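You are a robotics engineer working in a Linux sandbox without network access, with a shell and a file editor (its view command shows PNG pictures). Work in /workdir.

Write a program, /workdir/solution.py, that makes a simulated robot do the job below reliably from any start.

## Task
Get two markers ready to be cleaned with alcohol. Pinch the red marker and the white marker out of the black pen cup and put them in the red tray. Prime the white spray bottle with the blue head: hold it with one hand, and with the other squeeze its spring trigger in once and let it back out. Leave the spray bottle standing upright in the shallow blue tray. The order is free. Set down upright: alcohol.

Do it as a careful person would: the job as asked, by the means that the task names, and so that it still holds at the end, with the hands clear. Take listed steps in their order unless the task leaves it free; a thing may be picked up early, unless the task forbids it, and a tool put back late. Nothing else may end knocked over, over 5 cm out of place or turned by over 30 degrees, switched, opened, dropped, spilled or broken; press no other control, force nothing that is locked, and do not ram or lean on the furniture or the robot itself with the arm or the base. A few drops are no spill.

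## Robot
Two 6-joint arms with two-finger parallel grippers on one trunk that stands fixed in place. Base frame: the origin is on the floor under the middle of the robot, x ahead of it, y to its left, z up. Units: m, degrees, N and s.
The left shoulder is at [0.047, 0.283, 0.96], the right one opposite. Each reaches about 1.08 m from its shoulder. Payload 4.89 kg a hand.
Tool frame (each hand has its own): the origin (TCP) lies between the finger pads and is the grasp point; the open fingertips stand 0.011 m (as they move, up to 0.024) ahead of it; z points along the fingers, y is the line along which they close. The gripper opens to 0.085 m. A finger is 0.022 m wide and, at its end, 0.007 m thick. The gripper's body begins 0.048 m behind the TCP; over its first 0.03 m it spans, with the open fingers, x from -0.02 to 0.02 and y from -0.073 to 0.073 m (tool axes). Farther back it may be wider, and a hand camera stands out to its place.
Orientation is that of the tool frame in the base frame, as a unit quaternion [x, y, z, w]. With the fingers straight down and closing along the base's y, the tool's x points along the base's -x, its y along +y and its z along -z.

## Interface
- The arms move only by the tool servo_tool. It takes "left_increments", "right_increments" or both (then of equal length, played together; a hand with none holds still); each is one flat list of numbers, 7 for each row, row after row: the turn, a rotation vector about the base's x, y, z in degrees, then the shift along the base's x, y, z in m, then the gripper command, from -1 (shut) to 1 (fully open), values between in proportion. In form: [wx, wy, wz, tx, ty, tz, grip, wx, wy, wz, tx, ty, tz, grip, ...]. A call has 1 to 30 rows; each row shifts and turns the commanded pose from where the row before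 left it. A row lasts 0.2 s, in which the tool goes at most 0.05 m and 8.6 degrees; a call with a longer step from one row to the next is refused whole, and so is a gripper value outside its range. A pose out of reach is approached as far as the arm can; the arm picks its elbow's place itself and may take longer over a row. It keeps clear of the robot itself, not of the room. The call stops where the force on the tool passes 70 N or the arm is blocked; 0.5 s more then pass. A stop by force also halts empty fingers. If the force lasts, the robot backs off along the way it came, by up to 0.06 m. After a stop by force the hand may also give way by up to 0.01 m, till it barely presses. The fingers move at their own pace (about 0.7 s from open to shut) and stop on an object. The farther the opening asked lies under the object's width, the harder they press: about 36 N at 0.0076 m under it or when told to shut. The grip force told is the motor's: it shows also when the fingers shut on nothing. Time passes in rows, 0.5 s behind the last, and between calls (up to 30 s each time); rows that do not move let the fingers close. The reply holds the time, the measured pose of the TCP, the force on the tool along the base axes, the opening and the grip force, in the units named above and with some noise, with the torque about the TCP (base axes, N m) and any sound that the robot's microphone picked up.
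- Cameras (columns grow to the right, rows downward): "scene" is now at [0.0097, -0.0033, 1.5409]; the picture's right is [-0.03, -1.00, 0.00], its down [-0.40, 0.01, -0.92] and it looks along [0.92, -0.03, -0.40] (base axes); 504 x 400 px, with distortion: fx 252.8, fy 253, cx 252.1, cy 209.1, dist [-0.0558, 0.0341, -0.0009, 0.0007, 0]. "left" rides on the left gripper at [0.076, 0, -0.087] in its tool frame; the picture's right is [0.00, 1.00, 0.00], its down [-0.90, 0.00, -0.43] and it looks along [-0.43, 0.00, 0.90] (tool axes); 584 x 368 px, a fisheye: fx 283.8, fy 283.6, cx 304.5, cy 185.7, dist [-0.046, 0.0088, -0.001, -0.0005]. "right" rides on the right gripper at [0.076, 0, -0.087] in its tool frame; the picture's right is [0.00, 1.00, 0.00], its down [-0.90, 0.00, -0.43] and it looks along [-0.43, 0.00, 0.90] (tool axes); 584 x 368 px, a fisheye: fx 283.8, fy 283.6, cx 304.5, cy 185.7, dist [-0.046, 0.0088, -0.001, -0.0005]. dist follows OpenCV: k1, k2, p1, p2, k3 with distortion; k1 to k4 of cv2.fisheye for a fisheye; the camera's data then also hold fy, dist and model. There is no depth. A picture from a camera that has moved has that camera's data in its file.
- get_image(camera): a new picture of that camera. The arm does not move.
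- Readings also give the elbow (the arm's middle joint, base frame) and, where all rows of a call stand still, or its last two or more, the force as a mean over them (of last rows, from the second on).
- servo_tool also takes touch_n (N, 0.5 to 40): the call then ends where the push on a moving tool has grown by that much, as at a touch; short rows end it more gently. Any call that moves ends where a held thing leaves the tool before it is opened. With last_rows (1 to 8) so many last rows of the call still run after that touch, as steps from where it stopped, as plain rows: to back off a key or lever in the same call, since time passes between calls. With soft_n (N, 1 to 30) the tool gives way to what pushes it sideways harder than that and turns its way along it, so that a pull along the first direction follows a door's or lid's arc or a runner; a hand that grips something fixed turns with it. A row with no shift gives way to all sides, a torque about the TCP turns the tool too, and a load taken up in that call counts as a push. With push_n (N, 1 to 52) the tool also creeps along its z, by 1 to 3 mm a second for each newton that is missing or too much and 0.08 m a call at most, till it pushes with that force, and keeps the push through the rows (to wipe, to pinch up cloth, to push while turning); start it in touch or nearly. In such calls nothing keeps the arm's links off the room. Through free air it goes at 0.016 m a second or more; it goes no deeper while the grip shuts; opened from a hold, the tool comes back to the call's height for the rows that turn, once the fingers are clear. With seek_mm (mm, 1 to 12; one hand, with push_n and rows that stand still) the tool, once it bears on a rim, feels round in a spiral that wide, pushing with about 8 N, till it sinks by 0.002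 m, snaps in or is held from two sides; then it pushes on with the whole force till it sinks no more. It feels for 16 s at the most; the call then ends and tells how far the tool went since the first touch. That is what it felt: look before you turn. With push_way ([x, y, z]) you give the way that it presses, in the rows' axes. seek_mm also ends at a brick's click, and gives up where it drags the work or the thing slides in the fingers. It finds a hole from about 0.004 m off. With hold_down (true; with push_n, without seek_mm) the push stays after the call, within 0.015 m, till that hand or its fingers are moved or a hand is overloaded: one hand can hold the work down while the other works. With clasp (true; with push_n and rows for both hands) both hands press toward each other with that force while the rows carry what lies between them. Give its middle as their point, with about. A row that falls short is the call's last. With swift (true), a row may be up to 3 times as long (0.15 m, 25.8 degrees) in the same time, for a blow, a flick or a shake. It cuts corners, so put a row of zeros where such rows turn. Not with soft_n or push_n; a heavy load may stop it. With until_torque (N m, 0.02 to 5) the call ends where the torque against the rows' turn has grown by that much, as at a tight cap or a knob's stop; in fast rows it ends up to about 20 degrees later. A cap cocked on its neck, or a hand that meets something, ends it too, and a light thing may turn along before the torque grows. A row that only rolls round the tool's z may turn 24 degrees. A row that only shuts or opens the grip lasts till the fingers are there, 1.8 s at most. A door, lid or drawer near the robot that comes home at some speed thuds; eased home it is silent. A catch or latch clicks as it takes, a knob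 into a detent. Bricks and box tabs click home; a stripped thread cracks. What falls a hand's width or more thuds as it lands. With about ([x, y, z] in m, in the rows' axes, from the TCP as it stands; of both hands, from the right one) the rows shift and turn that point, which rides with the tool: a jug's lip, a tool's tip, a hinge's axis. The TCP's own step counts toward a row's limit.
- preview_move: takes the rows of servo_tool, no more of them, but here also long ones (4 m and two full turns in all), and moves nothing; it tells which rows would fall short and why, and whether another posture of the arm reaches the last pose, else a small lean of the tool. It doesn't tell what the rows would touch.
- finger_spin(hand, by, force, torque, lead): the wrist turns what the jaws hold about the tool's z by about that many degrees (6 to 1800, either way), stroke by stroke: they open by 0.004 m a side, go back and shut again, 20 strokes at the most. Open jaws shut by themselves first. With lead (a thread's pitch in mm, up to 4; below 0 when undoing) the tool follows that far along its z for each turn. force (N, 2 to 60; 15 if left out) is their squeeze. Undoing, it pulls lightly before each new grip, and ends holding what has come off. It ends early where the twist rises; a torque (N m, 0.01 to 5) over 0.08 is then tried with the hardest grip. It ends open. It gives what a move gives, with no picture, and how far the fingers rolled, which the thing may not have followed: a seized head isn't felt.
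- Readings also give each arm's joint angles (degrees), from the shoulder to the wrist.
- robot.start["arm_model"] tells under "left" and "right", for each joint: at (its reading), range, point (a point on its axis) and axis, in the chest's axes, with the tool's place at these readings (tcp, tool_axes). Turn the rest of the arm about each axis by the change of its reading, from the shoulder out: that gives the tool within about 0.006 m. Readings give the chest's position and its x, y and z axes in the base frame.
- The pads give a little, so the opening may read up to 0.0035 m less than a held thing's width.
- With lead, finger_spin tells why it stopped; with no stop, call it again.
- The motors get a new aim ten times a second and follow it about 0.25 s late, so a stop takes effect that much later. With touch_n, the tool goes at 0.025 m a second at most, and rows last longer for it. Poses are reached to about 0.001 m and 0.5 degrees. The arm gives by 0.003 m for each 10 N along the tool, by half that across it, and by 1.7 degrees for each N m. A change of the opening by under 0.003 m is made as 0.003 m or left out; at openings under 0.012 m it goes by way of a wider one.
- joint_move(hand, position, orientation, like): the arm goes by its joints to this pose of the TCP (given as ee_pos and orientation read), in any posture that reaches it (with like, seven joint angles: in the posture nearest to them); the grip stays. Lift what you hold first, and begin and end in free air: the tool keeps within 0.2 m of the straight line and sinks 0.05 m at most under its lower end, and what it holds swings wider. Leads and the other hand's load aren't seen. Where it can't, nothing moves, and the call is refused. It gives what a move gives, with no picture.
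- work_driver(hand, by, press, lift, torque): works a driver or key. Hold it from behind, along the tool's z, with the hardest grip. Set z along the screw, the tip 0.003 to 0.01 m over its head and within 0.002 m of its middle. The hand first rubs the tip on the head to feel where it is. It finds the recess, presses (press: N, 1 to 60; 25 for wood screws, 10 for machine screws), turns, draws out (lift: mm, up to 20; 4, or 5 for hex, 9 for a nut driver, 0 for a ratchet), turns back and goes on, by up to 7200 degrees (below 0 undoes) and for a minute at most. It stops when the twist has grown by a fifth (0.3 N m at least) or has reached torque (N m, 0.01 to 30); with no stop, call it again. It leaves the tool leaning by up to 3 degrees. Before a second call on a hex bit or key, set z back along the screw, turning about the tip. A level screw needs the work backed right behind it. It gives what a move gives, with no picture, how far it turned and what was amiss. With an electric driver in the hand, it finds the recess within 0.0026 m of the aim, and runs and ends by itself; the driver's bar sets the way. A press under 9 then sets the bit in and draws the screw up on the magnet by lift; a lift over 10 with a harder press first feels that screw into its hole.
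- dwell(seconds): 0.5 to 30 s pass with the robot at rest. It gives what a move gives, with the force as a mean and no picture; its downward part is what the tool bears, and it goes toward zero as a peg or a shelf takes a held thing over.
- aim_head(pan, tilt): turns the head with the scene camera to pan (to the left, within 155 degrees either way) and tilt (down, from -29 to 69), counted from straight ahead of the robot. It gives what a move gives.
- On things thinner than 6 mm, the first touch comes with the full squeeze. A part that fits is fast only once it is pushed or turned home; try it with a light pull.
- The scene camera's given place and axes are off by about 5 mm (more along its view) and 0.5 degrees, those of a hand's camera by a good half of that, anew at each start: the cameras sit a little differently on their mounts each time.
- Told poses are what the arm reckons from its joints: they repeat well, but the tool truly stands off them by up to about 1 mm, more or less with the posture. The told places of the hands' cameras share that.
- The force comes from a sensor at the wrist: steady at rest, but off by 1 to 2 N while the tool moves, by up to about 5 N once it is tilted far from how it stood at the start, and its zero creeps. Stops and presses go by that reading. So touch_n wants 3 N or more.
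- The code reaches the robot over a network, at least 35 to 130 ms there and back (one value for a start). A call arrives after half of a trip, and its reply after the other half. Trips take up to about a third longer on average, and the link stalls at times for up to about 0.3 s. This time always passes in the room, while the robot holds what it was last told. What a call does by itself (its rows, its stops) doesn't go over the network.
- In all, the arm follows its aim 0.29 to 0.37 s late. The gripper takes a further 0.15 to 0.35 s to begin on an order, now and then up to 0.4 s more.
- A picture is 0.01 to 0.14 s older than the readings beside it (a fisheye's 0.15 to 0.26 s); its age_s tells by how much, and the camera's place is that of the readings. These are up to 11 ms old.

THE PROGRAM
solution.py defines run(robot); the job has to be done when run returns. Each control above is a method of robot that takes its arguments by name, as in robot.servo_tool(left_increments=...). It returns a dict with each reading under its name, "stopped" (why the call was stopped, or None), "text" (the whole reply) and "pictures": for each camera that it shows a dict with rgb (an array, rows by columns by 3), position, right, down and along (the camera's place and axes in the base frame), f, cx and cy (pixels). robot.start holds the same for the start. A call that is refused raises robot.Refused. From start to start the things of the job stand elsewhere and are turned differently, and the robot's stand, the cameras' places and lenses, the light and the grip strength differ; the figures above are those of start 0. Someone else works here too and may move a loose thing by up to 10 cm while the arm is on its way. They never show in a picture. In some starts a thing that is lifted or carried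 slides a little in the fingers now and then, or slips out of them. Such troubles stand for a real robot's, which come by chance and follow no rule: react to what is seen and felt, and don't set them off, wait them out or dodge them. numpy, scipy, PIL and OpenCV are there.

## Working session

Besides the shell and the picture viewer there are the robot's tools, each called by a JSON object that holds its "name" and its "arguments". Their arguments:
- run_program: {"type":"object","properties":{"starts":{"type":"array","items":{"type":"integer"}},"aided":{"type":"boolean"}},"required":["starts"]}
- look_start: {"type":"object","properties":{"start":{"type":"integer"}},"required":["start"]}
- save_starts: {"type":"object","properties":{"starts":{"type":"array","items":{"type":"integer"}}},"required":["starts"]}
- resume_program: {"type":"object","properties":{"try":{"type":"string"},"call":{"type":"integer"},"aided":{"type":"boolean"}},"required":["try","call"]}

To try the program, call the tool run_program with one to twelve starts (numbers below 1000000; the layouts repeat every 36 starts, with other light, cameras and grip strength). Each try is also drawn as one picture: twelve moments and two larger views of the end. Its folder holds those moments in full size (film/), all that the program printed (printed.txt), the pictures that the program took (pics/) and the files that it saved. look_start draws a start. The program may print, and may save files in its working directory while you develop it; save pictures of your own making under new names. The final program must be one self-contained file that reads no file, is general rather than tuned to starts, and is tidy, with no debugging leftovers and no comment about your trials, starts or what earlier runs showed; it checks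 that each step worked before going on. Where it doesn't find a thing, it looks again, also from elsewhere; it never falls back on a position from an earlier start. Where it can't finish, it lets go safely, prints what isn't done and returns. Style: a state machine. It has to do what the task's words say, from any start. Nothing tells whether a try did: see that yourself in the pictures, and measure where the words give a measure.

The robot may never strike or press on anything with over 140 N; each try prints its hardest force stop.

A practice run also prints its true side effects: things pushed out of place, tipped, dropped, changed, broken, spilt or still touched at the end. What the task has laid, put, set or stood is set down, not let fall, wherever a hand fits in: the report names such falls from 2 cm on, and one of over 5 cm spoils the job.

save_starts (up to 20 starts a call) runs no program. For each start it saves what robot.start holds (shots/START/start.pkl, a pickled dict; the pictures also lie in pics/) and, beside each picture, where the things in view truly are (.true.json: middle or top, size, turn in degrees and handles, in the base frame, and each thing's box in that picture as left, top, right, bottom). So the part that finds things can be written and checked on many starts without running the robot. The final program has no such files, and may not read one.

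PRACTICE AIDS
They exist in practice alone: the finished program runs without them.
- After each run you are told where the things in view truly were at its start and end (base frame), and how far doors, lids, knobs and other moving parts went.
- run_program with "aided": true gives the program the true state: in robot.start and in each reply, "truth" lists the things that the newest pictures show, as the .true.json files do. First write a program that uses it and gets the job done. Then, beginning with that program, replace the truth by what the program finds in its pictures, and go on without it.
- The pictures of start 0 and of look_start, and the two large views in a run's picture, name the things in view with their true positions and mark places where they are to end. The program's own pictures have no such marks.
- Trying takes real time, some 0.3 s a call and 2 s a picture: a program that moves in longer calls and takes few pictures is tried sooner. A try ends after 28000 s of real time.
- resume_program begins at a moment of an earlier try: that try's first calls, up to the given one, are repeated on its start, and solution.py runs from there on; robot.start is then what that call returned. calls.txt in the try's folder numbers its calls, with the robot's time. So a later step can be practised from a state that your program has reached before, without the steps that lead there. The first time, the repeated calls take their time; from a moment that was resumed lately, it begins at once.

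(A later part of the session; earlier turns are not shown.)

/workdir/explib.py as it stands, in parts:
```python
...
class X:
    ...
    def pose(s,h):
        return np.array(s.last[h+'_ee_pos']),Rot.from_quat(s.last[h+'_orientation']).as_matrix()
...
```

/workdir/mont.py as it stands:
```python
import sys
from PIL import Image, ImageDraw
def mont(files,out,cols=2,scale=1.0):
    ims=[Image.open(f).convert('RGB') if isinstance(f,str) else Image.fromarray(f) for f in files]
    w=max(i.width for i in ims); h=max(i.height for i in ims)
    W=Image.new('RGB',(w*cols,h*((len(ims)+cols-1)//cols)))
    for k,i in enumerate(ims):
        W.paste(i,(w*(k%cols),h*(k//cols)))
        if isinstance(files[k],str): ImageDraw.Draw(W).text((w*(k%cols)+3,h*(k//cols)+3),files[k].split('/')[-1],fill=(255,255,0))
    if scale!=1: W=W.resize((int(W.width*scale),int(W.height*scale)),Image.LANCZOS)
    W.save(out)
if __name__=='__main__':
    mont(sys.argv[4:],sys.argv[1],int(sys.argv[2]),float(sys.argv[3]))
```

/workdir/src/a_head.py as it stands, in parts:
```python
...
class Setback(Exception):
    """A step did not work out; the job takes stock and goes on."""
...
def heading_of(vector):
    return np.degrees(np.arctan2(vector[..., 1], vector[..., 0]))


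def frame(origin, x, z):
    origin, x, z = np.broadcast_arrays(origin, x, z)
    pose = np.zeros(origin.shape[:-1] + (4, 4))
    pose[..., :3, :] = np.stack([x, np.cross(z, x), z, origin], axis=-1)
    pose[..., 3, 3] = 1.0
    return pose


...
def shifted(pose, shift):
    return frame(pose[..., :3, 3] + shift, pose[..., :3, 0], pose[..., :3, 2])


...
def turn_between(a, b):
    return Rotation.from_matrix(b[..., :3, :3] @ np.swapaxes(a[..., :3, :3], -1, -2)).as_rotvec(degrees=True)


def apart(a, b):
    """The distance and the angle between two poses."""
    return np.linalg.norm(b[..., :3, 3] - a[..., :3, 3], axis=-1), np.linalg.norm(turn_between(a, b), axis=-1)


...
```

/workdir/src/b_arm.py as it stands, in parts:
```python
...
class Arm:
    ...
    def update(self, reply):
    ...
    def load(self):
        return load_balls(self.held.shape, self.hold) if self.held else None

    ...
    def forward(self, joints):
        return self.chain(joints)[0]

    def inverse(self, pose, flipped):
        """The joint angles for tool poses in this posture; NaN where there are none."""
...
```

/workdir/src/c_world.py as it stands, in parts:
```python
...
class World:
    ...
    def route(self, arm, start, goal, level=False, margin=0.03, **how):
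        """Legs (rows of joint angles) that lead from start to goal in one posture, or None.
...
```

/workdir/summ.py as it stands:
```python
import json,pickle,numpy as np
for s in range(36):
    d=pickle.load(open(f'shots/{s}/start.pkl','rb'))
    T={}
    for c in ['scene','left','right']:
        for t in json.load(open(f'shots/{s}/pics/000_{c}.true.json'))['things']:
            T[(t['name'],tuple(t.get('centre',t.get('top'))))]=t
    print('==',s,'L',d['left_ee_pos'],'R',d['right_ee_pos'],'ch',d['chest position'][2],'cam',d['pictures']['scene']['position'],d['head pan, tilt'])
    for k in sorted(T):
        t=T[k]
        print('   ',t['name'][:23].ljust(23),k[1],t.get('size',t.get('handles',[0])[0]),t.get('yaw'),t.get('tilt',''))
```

View /workdir/start0/pics/000_scene.png

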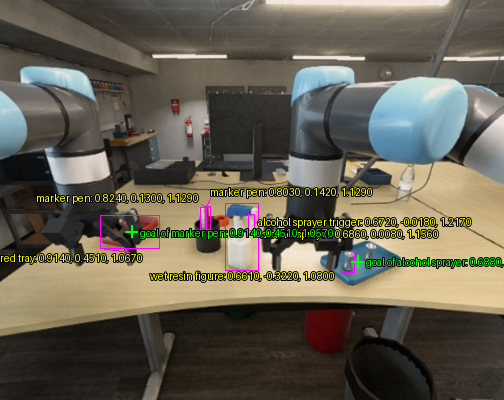

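```bash
cd /workdir; cat solution.py; ls runs/*; cat shots/0/pics/000_scene.true.json | head -120; python3 summ.py | head -60
```

```text
import numpy as np
BASE=np.array([0.06,0.42,0.96]); L1,L2,OFF,L3,L4=0.425,0.392,0.134,0.1,0.242
LIM=np.array([[-170,170],[-95,112],[2,164],[-66,273],[-170,170],[-175,175.]])
M=np.diag([1.,-1,1]); Z=np.array([0,0,1.])
def fk(h,q):
    q1,q2,q3,q4,q5,q6=np.radians(q)
    f=np.array([np.cos(q1),-np.sin(q1),0]); n=np.array([np.sin(q1),np.cos(q1),0])
    d=lambda a: np.sin(a)*f+np.cos(a)*Z
    a=q2+q3-q4
    u=d(a+np.pi/2); v=d(a+np.pi)
    z=np.sin(q5)*v-np.cos(q5)*n
    x=-u*np.cos(q6)+np.cross(-z,-u)*np.sin(q6)
    p=BASE+L1*d(q2)+L2*d(q2+q3)-OFF*n+L3*u+L4*z
    R=np.column_stack([x,np.cross(z,x),z])
    return (p,R) if h=='left' else (M@p,M@R@M)
def ik(h,p,R,flip):
    if h=='right': p,R=M@p,M@R@M
    z=R[:,2]; w=p-L4*z-BASE; r=np.hypot(w[0],w[1])
    if r<OFF: return None
    hd=np.arctan2(w[1],w[0])+np.arcsin(OFF/r)
    f=np.array([np.cos(hd),np.sin(hd),0]); n=np.array([-np.sin(hd),np.cos(hd),0])
    s=-1 if flip else 1
    q5=s*np.arccos(np.clip(-z@n,-1,1))
    av=np.arctan2(s*z@f,s*z[2]); a=av-np.pi
    u=np.sin(av-np.pi/2)*f+np.cos(av-np.pi/2)*Z
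    w1=w-L3*u; X,Y=w1@f,w1[2]
    c=(X*X+Y*Y-L1*L1-L2*L2)/(2*L1*L2)
    if abs(c)>1: return None
    q3=np.arccos(c); q2=np.arctan2(X,Y)-np.arctan2(L2*np.sin(q3),L1+L2*c)
    q4=(q2+q3-a+np.radians(76))%(2*np.pi)-np.radians(76)
    q6=np.arctan2(R[:,0]@np.cross(z,u),-R[:,0]@u)
    return np.degrees([-hd,q2,q3,q4,q5,q6])
def ok(q): return q is not None and (q>LIM[:,0]).all() and (q<LIM[:,1]).all()
import numpy as np, pickle, time
from scipy.spatial.transform import Rotation as Rot
def toolR(az, pitch, roll=0):
    """fingers along azimuth az, pitch below level; roll 0: camera on top."""
    a,p=np.radians([az,pitch])
    z=np.array([np.cos(a)*np.cos(p),np.sin(a)*np.cos(p),-np.sin(p)])
    x=np.array([np.cos(a)*np.sin(p),np.sin(a)*np.sin(p),np.cos(p)])
    R=np.column_stack([x,np.cross(z,x),z])
    return R@Rot.from_euler('z',roll,degrees=True).as_matrix()
class X:
    def __init__(s,robot):
        s.r=robot; s.last=robot.start; s.g={'left':1,'right':1}; s.n=0; s.log=[]
    def pose(s,h):
        return np.array(s.last[h+'_ee_pos']),Rot.from_quat(s.last[h+'_orientation']).as_matrix()
    def go(s,h,p,R=None,g=None,step=0.04,**kw):
        p0,R0=s.pose(h)
        if R is None: R=R0
        if g is not None: s.g[h]=g
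        d=np.array(p)-p0; w=Rot.from_matrix(R@R0.T).as_rotvec(degrees=True)
        n=int(max(1,np.ceil(np.linalg.norm(d)/step),np.ceil(np.linalg.norm(w)/8)))
        rows=[[*(w/n),*(d/n),s.g[h]]]*n+[[0]*6+[s.g[h]]]*2
        while rows:
            s.last=s.r.servo_tool(**{h+'_increments':[float(v) for r in rows[:30] for v in r]},**kw); rows=rows[30:]
            if s.last['stopped']: break
        p1,R1=s.pose(h)
        print(h,'t',s.last['t'],'err',np.round(p1-p,4),round(np.degrees(Rot.from_matrix(R1@R.T).magnitude()),2),s.last['stopped'],s.last[h+'_joint angles'],list(s.last.get('pictures',{})),'F',s.last[h+'_wrist_force'],'w',s.last[h+'_grip_width'],s.last[h+'_grip_force'])
        return s.last
    def snap(s,c,tag=''):
        r=s.r.get_image(camera=c)
        pickle.dump(dict(r,tag=tag,cam=c),open(f'snap_{s.n:02d}.pkl','wb')); s.n+=1
        return r
    def jm(s,h,p,R,flip):
        q=ik(h,np.array(p),R,flip); print('want',q)
        like=[float(v) for v in np.insert(q,2,0)]
        try:
            s.last=s.r.joint_move(hand=h,position=[float(v) for v in p],orientation=Rot.from_matrix(R).as_quat().tolist(),like=like)
        except s.r.Refused as e:
            print('REFUSED',e); return False
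        print('jm',h,s.last['t'],s.last['stopped'],s.last[h+'_joint angles'],s.last[h+'_ee_pos'])
        return True
    def jline(s,goals):
        paths={}
        for h,q in goals.items():
            q0=np.delete(s.last[h+'_joint angles'],2); paths[h]=(q0,np.array(q,float))
        n=int(max(np.abs(b-a).max() for a,b in paths.values())/4.5)+1
        rows={}
        for h,(a,b) in paths.items():
            p0,R0=s.pose(h); rows[h]=[]
            for t in np.linspace(0,1,n+1)[1:]:
                p,R=fk(h,a+t*(b-a)); rows[h].append([*Rot.from_matrix(R@R0.T).as_rotvec(degrees=True),*(p-p0),s.g[h]]); p0,R0=p,R
        for i in range(0,n,30):
            s.last=s.r.servo_tool(**{h+'_increments':[float(v) for r in rows[h][i:i+30] for v in r] for h in rows})
        print('jline',s.last['t'],s.last['stopped'],{h:(np.delete(s.last[h+'_joint angles'],2)-goals[h]).round(1).tolist() for h in goals})
def run(robot):
    x=X(robot)
    pan=robot.start['head pan, tilt'][0]
    x.jline({'left':[-50,-20,70,50,90,0],'right':[-50+min(pan,0)*0.7,-20,70,50,90,0]})
    for dp in (0,-40):
        robot.aim_head(pan=pan+dp,tilt=35); x.snap('scene')
    x.snap('left')
    x.jline({'left':[-50,-20,80,20,25,0]})
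    x.jm('left',*fk('left',[-50,-20,80,20,-25,0]),1)
    x.jline({'left':[-50,-20,80,-20,-90,0]})
    robot.aim_head(pan=pan,tilt=35); x.snap('scene')
runs/003_start0:
calls.txt
film
film.png
pics
printed.txt
snap_00.pkl
snap_01.pkl
snap_02.pkl
snap_03.pkl
snap_04.pkl
snap_05.pkl
snap_06.pkl
snap_07.pkl
snap_08.pkl
snap_09.pkl
snap_10.pkl
snap_11.pkl
snap_12.pkl
snap_13.pkl
snap_14.pkl
snap_15.pkl
snap_16.pkl
snap_17.pkl
solution.py

runs/004_start0:
calls.txt
film
film.png
pics
printed.txt
snap_00.pkl
snap_01.pkl
snap_02.pkl
snap_03.pkl
snap_04.pkl
snap_05.pkl
snap_06.pkl
snap_07.pkl
snap_08.pkl
snap_09.pkl
snap_10.pkl
snap_11.pkl
snap_12.pkl
snap_13.pkl
snap_14.pkl
snap_15.pkl
snap_16.pkl
snap_17.pkl
snap_18.pkl
snap_19.pkl
snap_20.pkl
snap_21.pkl
snap_22.pkl
snap_23.pkl
snap_24.pkl
snap_25.pkl
solution.py

runs/005_start0:
calls.txt
film
film.png
pics
printed.txt
snap_00.pkl
snap_01.pkl
snap_02.pkl
snap_03.pkl
snap_04.pkl
snap_05.pkl
snap_06.pkl
snap_07.pkl
snap_08.pkl
snap_09.pkl
snap_10.pkl
snap_11.pkl
snap_12.pkl
snap_13.pkl
snap_14.pkl
snap_15.pkl
snap_16.pkl
snap_17.pkl
solution.py

runs/006_start12:
calls.txt
film
film.png
pics
printed.txt
snap_00.pkl
snap_01.pkl
snap_02.pkl
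snap_03.pkl
solution.py

runs/006_start35:
calls.txt
film
film.png
pics
printed.txt
snap_00.pkl
snap_01.pkl
snap_02.pkl
snap_03.pkl
solution.py

runs/006_start4:
calls.txt
film
film.png
pics
printed.txt
snap_00.pkl
snap_01.pkl
snap_02.pkl
snap_03.pkl
solution.py
{"time_s": 0.0, "things": [{"name": "alcohol sprayer", "centre": [0.686, 0.008, 1.156], "size": [0.098, 0.05, 0.212], "yaw": 61.0, "tilt": 0, "foot_top_z": [1.05, 1.262], "box": [225, 203, 258, 270]}, {"name": "alcohol sprayer trigger", "centre": [0.672, -0.018, 1.217], "handles": [[0.668, -0.024, 1.211], [0.668, -0.024, 1.211]], "moves": "turns", "axis": [0.87, -0.49, 0.0], "pivot": [0.674, -0.015, 1.235], "now": -0.0, "shut_open": [0.0, 20.0], "box": [248, 214, 254, 230]}, {"name": "drip tray", "top": [0.688, -0.376, 1.054], "size": [0.232, 0.132], "yaw": -63.0}, {"name": "marker pen", "centre": [0.824, 0.13, 1.129], "size": [0.014, 0.014, 0.15], "yaw": 0.0, "tilt": 0, "foot_top_z": [1.054, 1.204], "box": [205, 206, 210, 229]}, {"name": "red tray", "centre": [0.914, 0.451, 1.067], "size": [0.2, 0.13, 0.035], "yaw": 163.0, "tilt": 0, "foot_top_z": [1.05, 1.085], "box": [100, 215, 159, 248]}, {"name": "marker pen", "centre": [0.803, 0.142, 1.129], "size": [0.014, 0.014, 0.15], "yaw": 0.0, "tilt": 0, "foot_top_z": [1.054, 1.204], "box": [200, 207, 206, 229]}, {"name": "wet resin figure", "centre": [0.661, -0.322, 1.08], "size": [0.034, 0.034, 0.052], "yaw": 117.0, "tilt": 0, "foot_top_z": [1.054, 1.106], "box": [341, 251, 354, 272]}]}== 0 L [0.4022, 0.2515, 1.2761] R [0.3743, -0.1025, 1.2757] ch 0.9599 cam [ 0.0097 -0.0033  1.5409] [-2.0, 23.4]
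    alcohol sprayer         (0.686, 0.008, 1.156) [0.098, 0.05, 0.212] 61.0 0
    alcohol sprayer trigger (0.672, -0.018, 1.217) [0.668, -0.024, 1.211] None 
    drip tray               (0.688, -0.376, 1.054) [0.232, 0.132] -63.0 
    marker pen              (0.803, 0.142, 1.129) [0.014, 0.014, 0.15] 0.0 0
    marker pen              (0.824, 0.13, 1.129) [0.014, 0.014, 0.15] 0.0 0
    red tray                (0.914, 0.451, 1.067) [0.2, 0.13, 0.035] 163.0 0
    wet resin figure        (0.661, -0.322, 1.08) [0.034, 0.034, 0.052] 117.0 0
== 1 L [0.3463, 0.1753, 1.3318] R [0.3672, -0.1264, 1.3068] ch 0.9599 cam [0.0058 0.0038 1.5241] [2.3, 33.5]
    alcohol sprayer         (0.926, -0.051, 1.156) [0.098, 0.05, 0.212] 44.0 0
    alcohol sprayer trigger (0.905, -0.072, 1.217) [0.9, -0.077, 1.211] None 
    drip tray               (0.695, -0.234, 1.054) [0.232, 0.132] 47.0 
    drip tray               (0.695, -0.234, 1.062) [0.24, 0.14, 0.025] 47.0 0
    marker pen              (0.803, 0.092, 1.129) [0.014, 0.014, 0.15] 0.0 0
    marker pen              (0.824, 0.08, 1.129) [0.014, 0.014, 0.15] 0.0 0
    red tray                (0.855, 0.287, 1.067) [0.2, 0.13, 0.035] 155.0 0
    wet resin figure        (0.654, -0.278, 1.08) [0.034, 0.034, 0.052] -133.0 0
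    wet resin figure        (0.722, -0.205, 1.08) [0.034, 0.034, 0.052] -133.0 0
== 2 L [0.4143, 0.2319, 1.2753] R [0.3629, -0.1374, 1.2753] ch 0.9601 cam [0.0067 0.0097 1.5286] [6.0, 30.8]
    alcohol sprayer         (0.904, 0.023, 1.156) [0.098, 0.05, 0.212] 115.0 0
    alcohol sprayer trigger (0.917, -0.004, 1.217) [0.92, -0.011, 1.211] None 
    drip tray               (0.717, -0.282, 1.054) [0.232, 0.132] 128.0 
    drip tray               (0.717, -0.282, 1.062) [0.24, 0.14, 0.025] 128.0 0
    marker pen              (0.803, 0.192, 1.129) [0.014, 0.014, 0.15] 0.0 0
    marker pen              (0.824, 0.18, 1.129) [0.014, 0.014, 0.15] 0.0 0
    pen cup                 (0.81, 0.18, 1.097) [0.09, 0.09, 0.095] 0.0 0
    red tray                (0.634, 0.419, 1.067) [0.2, 0.13, 0.035] -145.0 0
    wet resin figure        (0.693, -0.25, 1.08) [0.034, 0.034, 0.052] -52.0 0
== 3 L [0.4289, 0.2022, 1.2757] R [0.3523, -0.1621, 1.2761] ch 0.9602 cam [7.4000e-03 4.0000e-04 1.5293e+00] [0.2, 30.3]
    alcohol sprayer         (0.88, -0.111, 1.156) [0.098, 0.05, 0.212] 176.0 0
    alcohol sprayer trigger (0.91, -0.113, 1.217) [0.917, -0.113, 1.211] None 
    drip tray               (0.812, -0.486, 1.054) [0.232, 0.132] 149.0 
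    marker pen              (0.803, 0.142, 1.129) [0.014, 0.014, 0.15] 0.0 0
    marker pen              (0.824, 0.13, 1.129) [0.014, 0.014, 0.15] 0.0 0
    pen cup                 (0.81, 0.13, 1.097) [0.09, 0.09, 0.095] 0.0 0
    red tray                (0.62, 0.381, 1.067) [0.2, 0.13, 0.035] -136.0 0
== 4 L [0.3163, 0.2247, 1.3342] R [0.3812, -0.0755, 1.3135] ch 0.9601 cam [0.0069 0.007  1.5284] [4.3, 30.9]
    alcohol sprayer         (0.97, 0.206, 1.156) [0.098, 0.05, 0.212] -82.0 0
    alcohol sprayer trigger (0.966, 0.236, 1.217) [0.965, 0.243, 1.211] None 
    drip tray               (0.995, -0.253, 1.054) [0.232, 0.132] 67.0 
    marker pen              (0.853, 0.192, 1.129) [0.014, 0.014, 0.15] 0.0 0
    marker pen              (0.874, 0.18, 1.129) [0.014, 0.014, 0.15] 0.0 0
    red tray                (0.796, 0.39, 1.067) [0.2, 0.13, 0.035] -170.0 0
== 5 L [0.3391, 0.1882, 1.3051] R [0.3803, -0.0799, 1.2762] ch 0.96 cam [ 7.4000e-03 -1.3000e-03  1.5297e+00] [-0.8, 30.1]
    alcohol sprayer         (0.989, 0.047, 1.156) [0.098, 0.05, 0.212] 1.0 0
    alcohol sprayer trigger (0.959, 0.046, 1.217) [0.952, 0.046, 1.211] None 
    drip tray               (0.781, -0.42, 1.054) [0.232, 0.132] -19.0 
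    marker pen              (0.753, 0.192, 1.129) [0.014, 0.014, 0.15] 0.0 0
    marker pen              (0.774, 0.18, 1.129) [0.014, 0.014, 0.15] 0.0 0
    red tray                (0.736, 0.387, 1.067) [0.2, 0.13, 0.035] 154.0 0
== 6 L [0.4298, 0.2004, 1.2769] R [0.3858, -0.5813, 1.3072] ch 0.9598 cam [0.0081 0.0166 1.5392] [10.0, 24.3]
    alcohol sprayer         (0.79, -0.043, 1.156) [0.098, 0.05, 0.212] -65.0 0
    alcohol sprayer trigger (0.778, -0.015, 1.217) [0.775, -0.009, 1.211] None 
    drip tray               (0.692, -0.22, 1.054) [0.232, 0.132] -17.0 
    marker pen              (0.753, 0.192, 1.129) [0.014, 0.014, 0.15] 0.0 0
    marker pen              (0.774, 0.18, 1.129) [0.014, 0.014, 0.15] 0.0 0
    pen cup                 (0.76, 0.18, 1.097) [0.09, 0.09, 0.095] 0.0 0
    red tray                (0.572, 0.371, 1.067) [0.2, 0.13, 0.035] 8.0 0
== 7 L [0.3325, 0.1999, 1.3053] R [0.3789, -0.0852, 1.2762] ch 0.9599 cam [0.0083 0.0168 1.5408] [10.1, 23.4]
    alcohol sprayer         (0.89, -0.069, 1.156) [0.098, 0.05, 0.212] 74.0 0Traceback (most recent call last):
  File "/workdir/summ.py", line 11, in <module>
    print('   ',t['name'][:23].ljust(23),k[1],t.get('size',t.get('handles',[0])[0]),t.get('yaw'),t.get('tilt',''))
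    ~~~~~^^^^^^^^^^^^^^^^^^^^^^^^^^^^^^^^^^^^^^^^^^^^^^^^^^^^^^^^^^^^^^^^^^^^^^^^^^^^^^^^^^^^^^^^^^^^^^^^^^^^^^^^^
BrokenPipeError: [Errno 32] Broken pipe
```

```bash
cd /workdir; ls runs/003_start0/pics runs/004_start0/pics runs/005_start0/pics | tr '\n' ' '; python3 mont.py v/a.png 3 1.0 $(ls runs/003_start0/pics/*.png | tail -12)
```

```text
runs/003_start0/pics: 000_left.json 000_left.png 000_right.json 000_right.png 000_scene.json 000_scene.png 005_scene.json 005_scene.png 012_right.json 012_right.png 013_scene.json 013_scene.png 015_right.json 015_right.png 017_right.json 017_right.png 019_right.json 019_right.png 022_right.json 022_right.png 024_right.json 024_right.png 026_right.json 026_right.png 028_right.json 028_right.png 029_scene.json 029_scene.png 031_right.json 031_right.png 033_right.json 033_right.png 040_left.json 040_left.png 042_left.json 042_left.png 044_left.json 044_left.png 047_left.json 047_left.png 048_scene.json 048_scene.png  runs/004_start0/pics: 000_left.json 000_left.png 000_right.json 000_right.png 000_scene.json 000_scene.png 008_scene.json 008_scene.png 010_right.json 010_right.png 012_right.json 012_right.png 015_right.json 015_right.png 017_right.json 017_right.png 019_right.json 019_right.png 022_right.json 022_right.png 024_right.json 024_right.png 026_right.json 026_right.png 027_scene.json 027_scene.png 030_right.json 030_right.png 034_right.json 034_right.png 038_right.json 038_right.png 041_right.json 041_right.png 044_left.json 044_left.png 046_left.json 046_left.png 048_left.json 048_left.png 049_scene.json 049_scene.png 051_left.json 051_left.png 054_left.json 054_left.png 056_left.json 056_left.png 058_left.json 058_left.png 061_left.json 061_left.png 063_left.json 063_left.png 066_left.json 066_left.png 068_left.json 068_left.png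  runs/005_start0/pics: 000_left.json 000_left.png 000_right.json 000_right.png 000_scene.json 000_scene.png 011_right.json 011_right.png 013_right.json 013_right.png 017_right.json 017_right.png 023_right.json 023_right.png 029_right.json 029_right.png 032_left.json 032_left.png 034_left.json 034_left.png 035_scene.json 035_scene.png 038_left.json 038_left.png 041_left.json 041_left.png 045_left.json 045_left.png 048_left.json 048_left.png 052_left.json 052_left.png 055_left.json 055_left.png 059_left.json 059_left.png 062_left.json 062_left.png 066_left.json 066_left.png 072_right.json 072_right.png 
```

View /workdir/v/a.png

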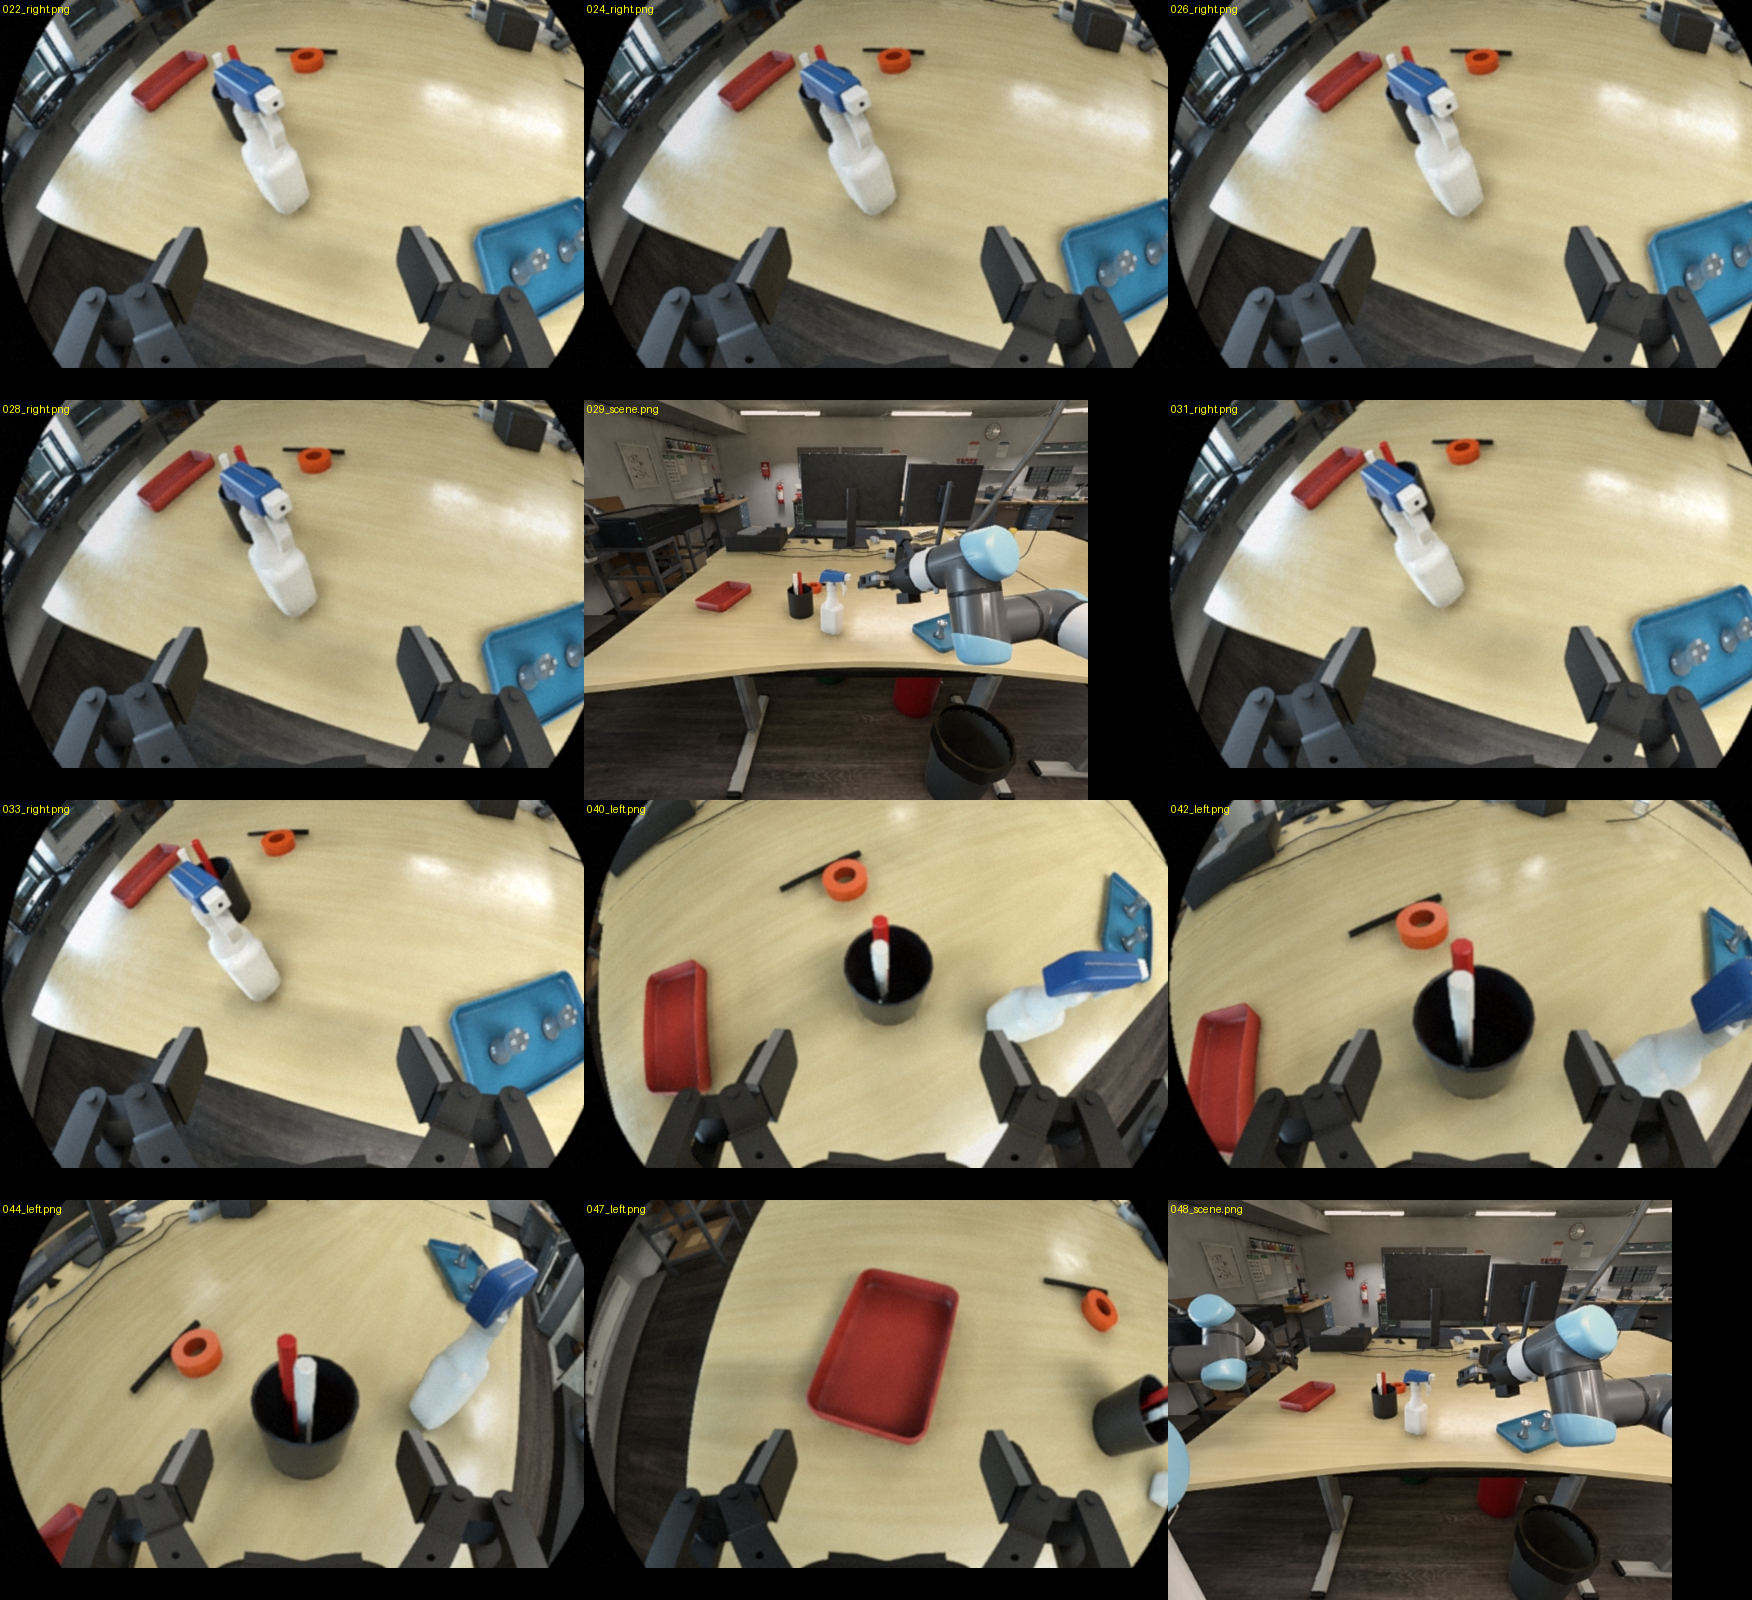

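```bash
cd /workdir; cat > src/e_drive.py <<'EOF'
# ---------------------------------------------------------------- moving

ROW_SHIFT, ROW_TURN, ROWS_A_CALL = 0.035, 7.0, 30
TOUCH = 4.0


class Driver:
    """Moves the arms and the head, keeps the readings up to date, and raises a Setback where a move fails."""

    def __init__(self, robot, world):
        self.robot, self.world = robot, world
        self.pan = None
        self.note(robot.start)
        for arm in world.arms:
            arm.asked_width = arm.width

    def note(self, reply):
        self.pan = reply["head pan, tilt"][0]
        for arm in self.world.arms:
            arm.update(reply)

    def call(self, control, **arguments):
        """Returns why the call was stopped, if it was."""
        try:
            reply = control(**arguments)
        except self.robot.Refused as refusal:
            raise Setback(f"a call was refused: {refusal}") from None
        self.note(reply)
        for arm in self.world.arms:
            if arm.held and arm.width < arm.held_width / 2:
                lost, arm.held = arm.held, None
                lost.lose()
                raise Setback(f"the {lost.name} slipped out of the {arm.name} hand")
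        return reply["stopped"]

    def servo(self, arm, poses, **options):
        poses = np.concatenate([arm.pose[None], poses])
        rows = np.column_stack([turn_between(poses[:-1], poses[1:]), np.diff(poses[:, :3, 3], axis=0),
                                np.full(len(poses) - 1, np.clip(2 * arm.asked_width / OPEN - 1, -1, 1))])
        return self.call(self.robot.servo_tool, **{f"{arm.name}_increments": rows.ravel().tolist()}, **options)

    def glide(self, arm, poses, speed=1.0, joints=None):
        """Goes through the poses, easing in and out."""
        distance, angle = apart(poses[:-1], poses[1:])
        if joints is not None:
            angle = np.maximum(angle, np.abs(np.diff(joints, axis=0)).max(axis=1))
        marks = np.append(0, np.cumsum(np.maximum(distance / ROW_SHIFT, angle / ROW_TURN) + 1e-6)) / speed
        count = int(marks[-1]) + 4
        pace = np.clip(np.minimum(np.arange(count), np.arange(count)[::-1]) + 1, 0, 3)
        stops = np.minimum(marks[-1] * np.cumsum(np.append(pace, 0)) / pace.sum(), marks[-1])
        axes = Slerp(marks, Rotation.from_matrix(poses[:, :3, :3]))(stops).as_matrix()
        origins = np.column_stack([np.interp(stops, marks, values) for values in poses[:, :3, 3].T])
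        rows = frame(origins, axes[:, :, 0], axes[:, :, 2])
        for part in np.array_split(rows, -(-len(rows) // ROWS_A_CALL)):
            stopped = self.servo(arm, part)
            distance, angle = apart(arm.pose, part[-1])
            if stopped or distance > 0.008 or angle > 4:
                raise Setback(f"the {arm.name} arm did not arrive: {stopped or 'it fell short'}")

    def straight(self, arm, pose, speed=0.4):
        self.glide(arm, np.array([arm.pose, pose]), speed)

    def follow(self, arm, legs):
        if legs is None:
            raise Setback(f"there is no clear way for the {arm.name} arm")
        for joints in legs:
            if np.abs(joints[-1] - joints[0]).max() > 0.05:
                self.glide(arm, arm.forward(joints), 0.65 if arm.held else 1.0, joints)

    def travel(self, arm, joints, **how):
        """Goes to these joint angles round what is in the way, flipping the wrist on the way if they ask for it."""
        flipped = bool(joints[4] < 0)
        if flipped != arm.flipped:
            self.travel(arm, GATE[arm.flipped], **how)
            gate = arm.forward(GATE[flipped])
            self.call(self.robot.joint_move, hand=arm.name, position=gate[:3, 3].tolist(),
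                      orientation=Rotation.from_matrix(gate[:3, :3]).as_quat().tolist(),
                      like=np.insert(GATE[flipped], 2, 0).tolist())
            if flipped != arm.flipped:
                raise Setback(f"the {arm.name} wrist did not flip")
        self.follow(arm, self.world.route(arm, arm.joints, joints, load=arm.load, **how))

    def reach(self, arm, pose, flipped, **how):
        joints = arm.inverse(pose, flipped)
        if np.isnan(joints[0]):
            raise Setback(f"a pose is out of the {arm.name} arm's reach")
        self.travel(arm, joints, **how)

    def park(self, arm):
        if np.abs(arm.joints - REST[arm.flipped]).max() > 3:
            self.travel(arm, REST[arm.flipped])

    def set_width(self, arm, width):
        """Moves the fingers and waits till they are there."""
        if abs(width - arm.asked_width) > 0.002:
            arm.asked_width = width
            self.servo(arm, np.array([arm.pose] * 7))

    def grasp(self, arm, thing, width, hold):
        """Shuts the fingers on a thing of this width, or opens them again if they do not find it."""
        before = arm.asked_width
        self.set_width(arm, 0.0)
        found = arm.width
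        if not width - 0.005 < found < width + 0.004:
            self.set_width(arm, before)
            raise Setback(f"the fingers shut at {found:.3f} m, which is not the {thing.name}")
        arm.held, arm.hold, arm.held_width = thing, hold, found

    def release(self, arm, width):
        arm.held = None
        self.set_width(arm, width)

    def lower(self, arm, depth):
        """Sinks by depth at most; tells whether the hand or its load touched down."""
        steps = np.linspace(0, depth, int(min(depth / 0.002, ROWS_A_CALL - 2)) + 2)[1:]
        return self.servo(arm, shifted(arm.pose, -steps[:, None] * UP), touch_n=TOUCH) is not None

    def look_at(self, point):
        tilt = np.degrees(np.arctan2(HEAD_HEIGHT - point[2], np.linalg.norm(point[:2])))
        self.aim_head(heading_of(point), tilt)

    def aim_head(self, pan, tilt):
        self.call(self.robot.aim_head, pan=float(np.clip(pan, -120, 120)), tilt=float(np.clip(tilt, 0, 65)))
EOF
python3 - <<'EOF'
import pickle,json
d=pickle.load(open('/workdir/runs/005_start0/snap_05.pkl','rb'))
print(d.keys()); print(d['text']); print(d['truth']); print({k:(v if k!='rgb' else v.shape) for k,v in list(d['pictures'].values())[0].items()})
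EOF
cat runs/005_start0/printed.txt | cut -c1-260 | head -70
```

```text
dict_keys(['stopped', 'text', 'taken', 'truth', 'pictures', 'tag', 'cam'])
taken
[{'name': 'alcohol sprayer', 'centre': [0.686, 0.008, 1.176], 'size': [0.098, 0.05, 0.212], 'yaw': 62.0, 'tilt': 1, 'foot_top_z': [1.07, 1.283]}, {'name': 'alcohol sprayer trigger', 'centre': [0.671, -0.017, 1.237], 'handles': [[0.668, -0.023, 1.232], [0.668, -0.023, 1.232]], 'moves': 'turns', 'axis': [0.88, -0.48, 0.01], 'pivot': [0.673, -0.013, 1.256], 'now': -0.0, 'shut_open': [0.0, 20.0]}, {'name': 'drip tray', 'top': [0.688, -0.376, 1.054], 'size': [0.232, 0.132], 'yaw': -63.0}, {'name': 'marker pen', 'centre': [0.824, 0.13, 1.129], 'size': [0.014, 0.014, 0.15], 'yaw': 0.0, 'tilt': 0, 'foot_top_z': [1.054, 1.204]}, {'name': 'red tray', 'centre': [0.914, 0.451, 1.067], 'size': [0.2, 0.13, 0.035], 'yaw': 163.0, 'tilt': 0, 'foot_top_z': [1.05, 1.085]}, {'name': 'marker pen', 'centre': [0.803, 0.142, 1.129], 'size': [0.014, 0.014, 0.15], 'yaw': 0.0, 'tilt': 0, 'foot_top_z': [1.054, 1.204]}, {'name': 'pen cup', 'centre': [0.81, 0.13, 1.097], 'size': [0.09, 0.09, 0.095], 'yaw': 0.0, 'tilt': 0, 'foot_top_z': [1.05, 1.145]}, {'name': 'wet resin figure', 'centre': [0.661, -0.322, 1.08], 'size': [0.034, 0.034, 0.052], 'yaw': 117.0, 'tilt': 0, 'foot_top_z': [1.054, 1.106]}, {'name': 'tape roll', 'centre': [1.0, 0.1, 1.062], 'size': [0.07, 0.07, 0.025], 'yaw': 0.0, 'tilt': 0, 'foot_top_z': [1.05, 1.075]}, {'name': 'marker pen', 'centre': [1.05, 0.125, 1.057], 'size': [0.014, 0.014, 0.15], 'yaw': 0.0, 'tilt': 89, 'foot_top_z': [1.049, 1.064]}, {'name': 'drip tray', 'centre': [0.688, -0.376, 1.062], 'size': [0.24, 0.14, 0.025], 'yaw': -63.0, 'tilt': 0, 'foot_top_z': [1.05, 1.075]}, {'name': 'wet resin figure', 'centre': [0.706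, -0.412, 1.08], 'size': [0.034, 0.034, 0.052], 'yaw': 117.0, 'tilt': 0, 'foot_top_z': [1.054, 1.106]}]
{'position': array([0.5026, 0.102 , 1.2953]), 'right': array([-0.4846, -0.8747, -0.0066]), 'down': array([-0.3776,  0.216 , -0.9005]), 'along': array([ 0.7891, -0.4339, -0.4349]), 'f': 283.8, 'cx': 304.5, 'cy': 185.7, 'fy': 283.6, 'dist': array([-0.046 ,  0.0088, -0.001 , -0.0005]), 'model': 'fisheye', 'age_s': 0.2, 'rgb': (368, 584, 3)}
right t 3.0 err [-0.0001 -0.0002  0.0001] 0.0 None [-28.2, -10.3, 0.0, 57.9, 47.6, 90.0, -28.1] [] F [-0.3, 0.1, 0.0] w 0.085 0.0
left t 5.3 err [-0.0003  0.0003 -0.0002] 0.11 None [-28.3, -10.4, 0.0, 58.1, 47.8, 89.9, -28.3] [] F [0.0, 0.0, 0.0] w 0.085 0.1
want [-34.79690201 -19.55888108  91.12743595 -40.9249168  -26.99349989
 -20.25251646]
jm right 9.6 None [-34.9, -19.7, 0.0, 91.2, -40.8, -27.0, -20.0] [0.5001, -0.3004, 1.3497]
want [-34.79690201 -19.55888108  91.12743595 -40.9249168  -26.99349989
 -20.25251646]
jm left 12.7 None [-34.8, -19.5, 0.0, 91.1, -41.1, -27.1, -20.3] [0.4999, 0.2998, 1.3496]
left t 15.5 err [-0.0003  0.0003 -0.0001] 0.32 None [13.9, 17.3, 0.0, 52.8, -19.9, -59.1, 0.3] [] F [0.6, 1.5, 3.0] w 0.085 0.1
right t 18.0 err [0.     0.0001 0.0001] 0.17 None [14.3, -9.2, 0.0, 86.5, -1.2, -60.0, 5.8] [] F [-2.1, 4.0, 1.0] w 0.085 0.1
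left t 21.5 err [-0.0002  0.0002  0.001 ] 0.24 None [13.9, 21.5, 0.0, 38.5, -30.2, -59.0, -90.3] [] F [1.1, 0.7, 3.1] w 0.085 0.1
left t 23.4 err [-0.0004  0.0003  0.    ] 0.24 None [13.9, 21.4, 0.0, 38.9, -29.9, -59.0, -90.2] [] F [0.9, 0.8, 3.9] w 0.0172 0.0
left t 24.7 err [ 0.0005 -0.0008 -0.0001] 0.47 None [13.7, 21.4, 0.0, 39.0, -29.3, -58.3, -89.7] [] F [0.7, 0.3, 3.7] w 0.0172 0.1
left t 28.2 err [ 0.0005 -0.0003  0.    ] 0.54 None [-8.5, -23.1, 0.0, 98.4, -14.9, -52.0, 0.1] [] F [0.4, 0.6, 3.7] w 0.085 0.1
right t 30.2 err [ 0.0006 -0.0002  0.0004] 0.31 None [-1.8, 8.2, 0.0, 79.0, -2.4, -26.9, 0.3] [] F [-2.7, 3.4, 1.1] w 0.085 0.1
right t 32.3 err [ 0.0003  0.0003 -0.0005] 0.41 None [-1.7, 12.4, 0.0, 100.9, 23.2, -27.5, -0.4] [] F [-2.5, 3.0, 1.2] w 0.085 0.1
right t 34.5 err [ 0.0001  0.0001 -0.0001] 0.27 None [8.9, 22.9, 0.0, 86.5, 18.9, -38.0, -0.3] [] F [-2.8, 3.3, 0.9] w 0.085 0.1
right t 36.6 err [ 0.0001 -0.0001 -0.0001] 0.51 None [8.9, 22.8, 0.0, 87.0, 20.2, -38.0, 0.7] [] F [-2.4, 3.7, 1.0] w 0.0499 35.4
t: 38.1
left_ee_pos: [0.5006, 0.1997, 1.3501]
left_orientation: [0.685, -0.179, 0.683, 0.181]
left_wrist_force: [0.7, 1.4, 3.3]
left_mean force: [0.79, 1.48, 3.43]
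left_moment: [0.21, 0.43, -0.13]
left_grip_width: 0.085
left_grip_force: 0.2
left_joint angles: [-8.5, -23.0, 0.0, 98.3, -14.9, -52.0, 0.0]
left_elbow: [-0.104, 0.3879, 1.3511]
right_ee_pos: [0.685, 0.0062, 1.1199]
right_orientation: [0.609, 0.355, 0.61, -0.362]
right_wrist_force: [-2.0, 4.0, 1.5]
right_mean force: [-2.82, 3.09, 1.17]
right_moment: [-0.27, 0.09, -0.5]
right_grip_width: 0.0499
right_grip_force: 35.1
right_joint angles: [8.9, 22.8, 0.0, 87.0, 20.3, -38.0, 0.7]
right_elbow: [0.2221, -0.388, 1.352]
chest position: [-0.0001, 0.0002, 0.9599]
chest axes: [[1.0, 0.0, 0.0], [0.0, 1.0, 0.0], [0.0, 0.0, 1.0]]
head pan, tilt: [0.0, 30.0]
right t 39.8 err [-0.     -0.0001  0.0003] 0.43 None [8.7, 22.2, 0.0, 84.5, 16.5, -37.3, -0.4] [] F [-2.3, 3.5, -2.4] w 0.0499 35.9
t: 41.4
left_ee_pos: [0.5007, 0.1997, 1.35]
left_orientation: [0.685, -0.179, 0.683, 0.181]
left_wrist_force: [0.6, 1.3, 3.4]
left_mean force: [0.76, 1.5, 3.39]
left_moment: [0.23, 0.43, -0.1]
left_grip_width: 0.085
left_grip_force: 0.0
left_joint angles: [-8.5, -23.0, 0.0, 98.3, -14.9, -52.0, 0.0]
left_elbow: [-0.104, 0.3879, 1.3511]
right_ee_pos: [0.685, 0.0062, 1.1403]
right_orientation: [0.608, 0.362, 0.608, -0.36]
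right_wrist_force: [-2.1, 3.8, -2.5]
right_mean force: [-2.36, 3.48, -2.31]
right_moment: [-0.21, 0.05, -0.52]
right_grip_width: 0.0499
right_grip_force: 35.6
right_joint angles: [8.7, 22.2, 0.0, 84.5, 16.5, -37.4, -0.4]
right_elbow: [0.2179, -0.3891, 1.354]
chest position: [0.0, 0.0002, 0.9599]
chest axes: [[1.0, 0.0, -0.0001], [0.0, 1.0, 0.0], [0.0001, 0.0, 1.0]]
head pan, tilt: [0.0, 30.0]
    {'name': 'alcohol sprayer', 'centre': [0.686, 0.009, 1.176], 'yaw': 62.0, 'tilt': 1}
    {'name': 'alcohol sprayer trigger', 'centre': [0.671, -0.017, 1.237], 'now': -0.0}
left t 43.7 err [-0.001  -0.0002  0.    ] 0.36 None [18.2, -2.7, 0.0, 102.3, 9.3, -79.2, -0.4] [] F [-0.1, 0.9, 2.8] w 0.085 0.1
    {'name': 'alcohol sprayer', 'centre': [0.686, 0.008, 1.176], 'yaw': 62.0, 'tilt': 1}
    {'name': 'alcohol sprayer trigger', 'centre': [0.671, -0.017, 1.237], 'now': -0.0}
left t 46.0 err [0.001  0.0003 0.0004] 0.08 None [20.6, 13.5, 0.0, 84.4, 7.8, -81.7, 0.1] [] F [0.2, 1.2, 3.7] w 0.085 0.2
    {'name': 'alcohol sprayer', 'centre': [0.686, 0.008, 1.176], 'yaw': 62.0, 'tilt': 1}
```

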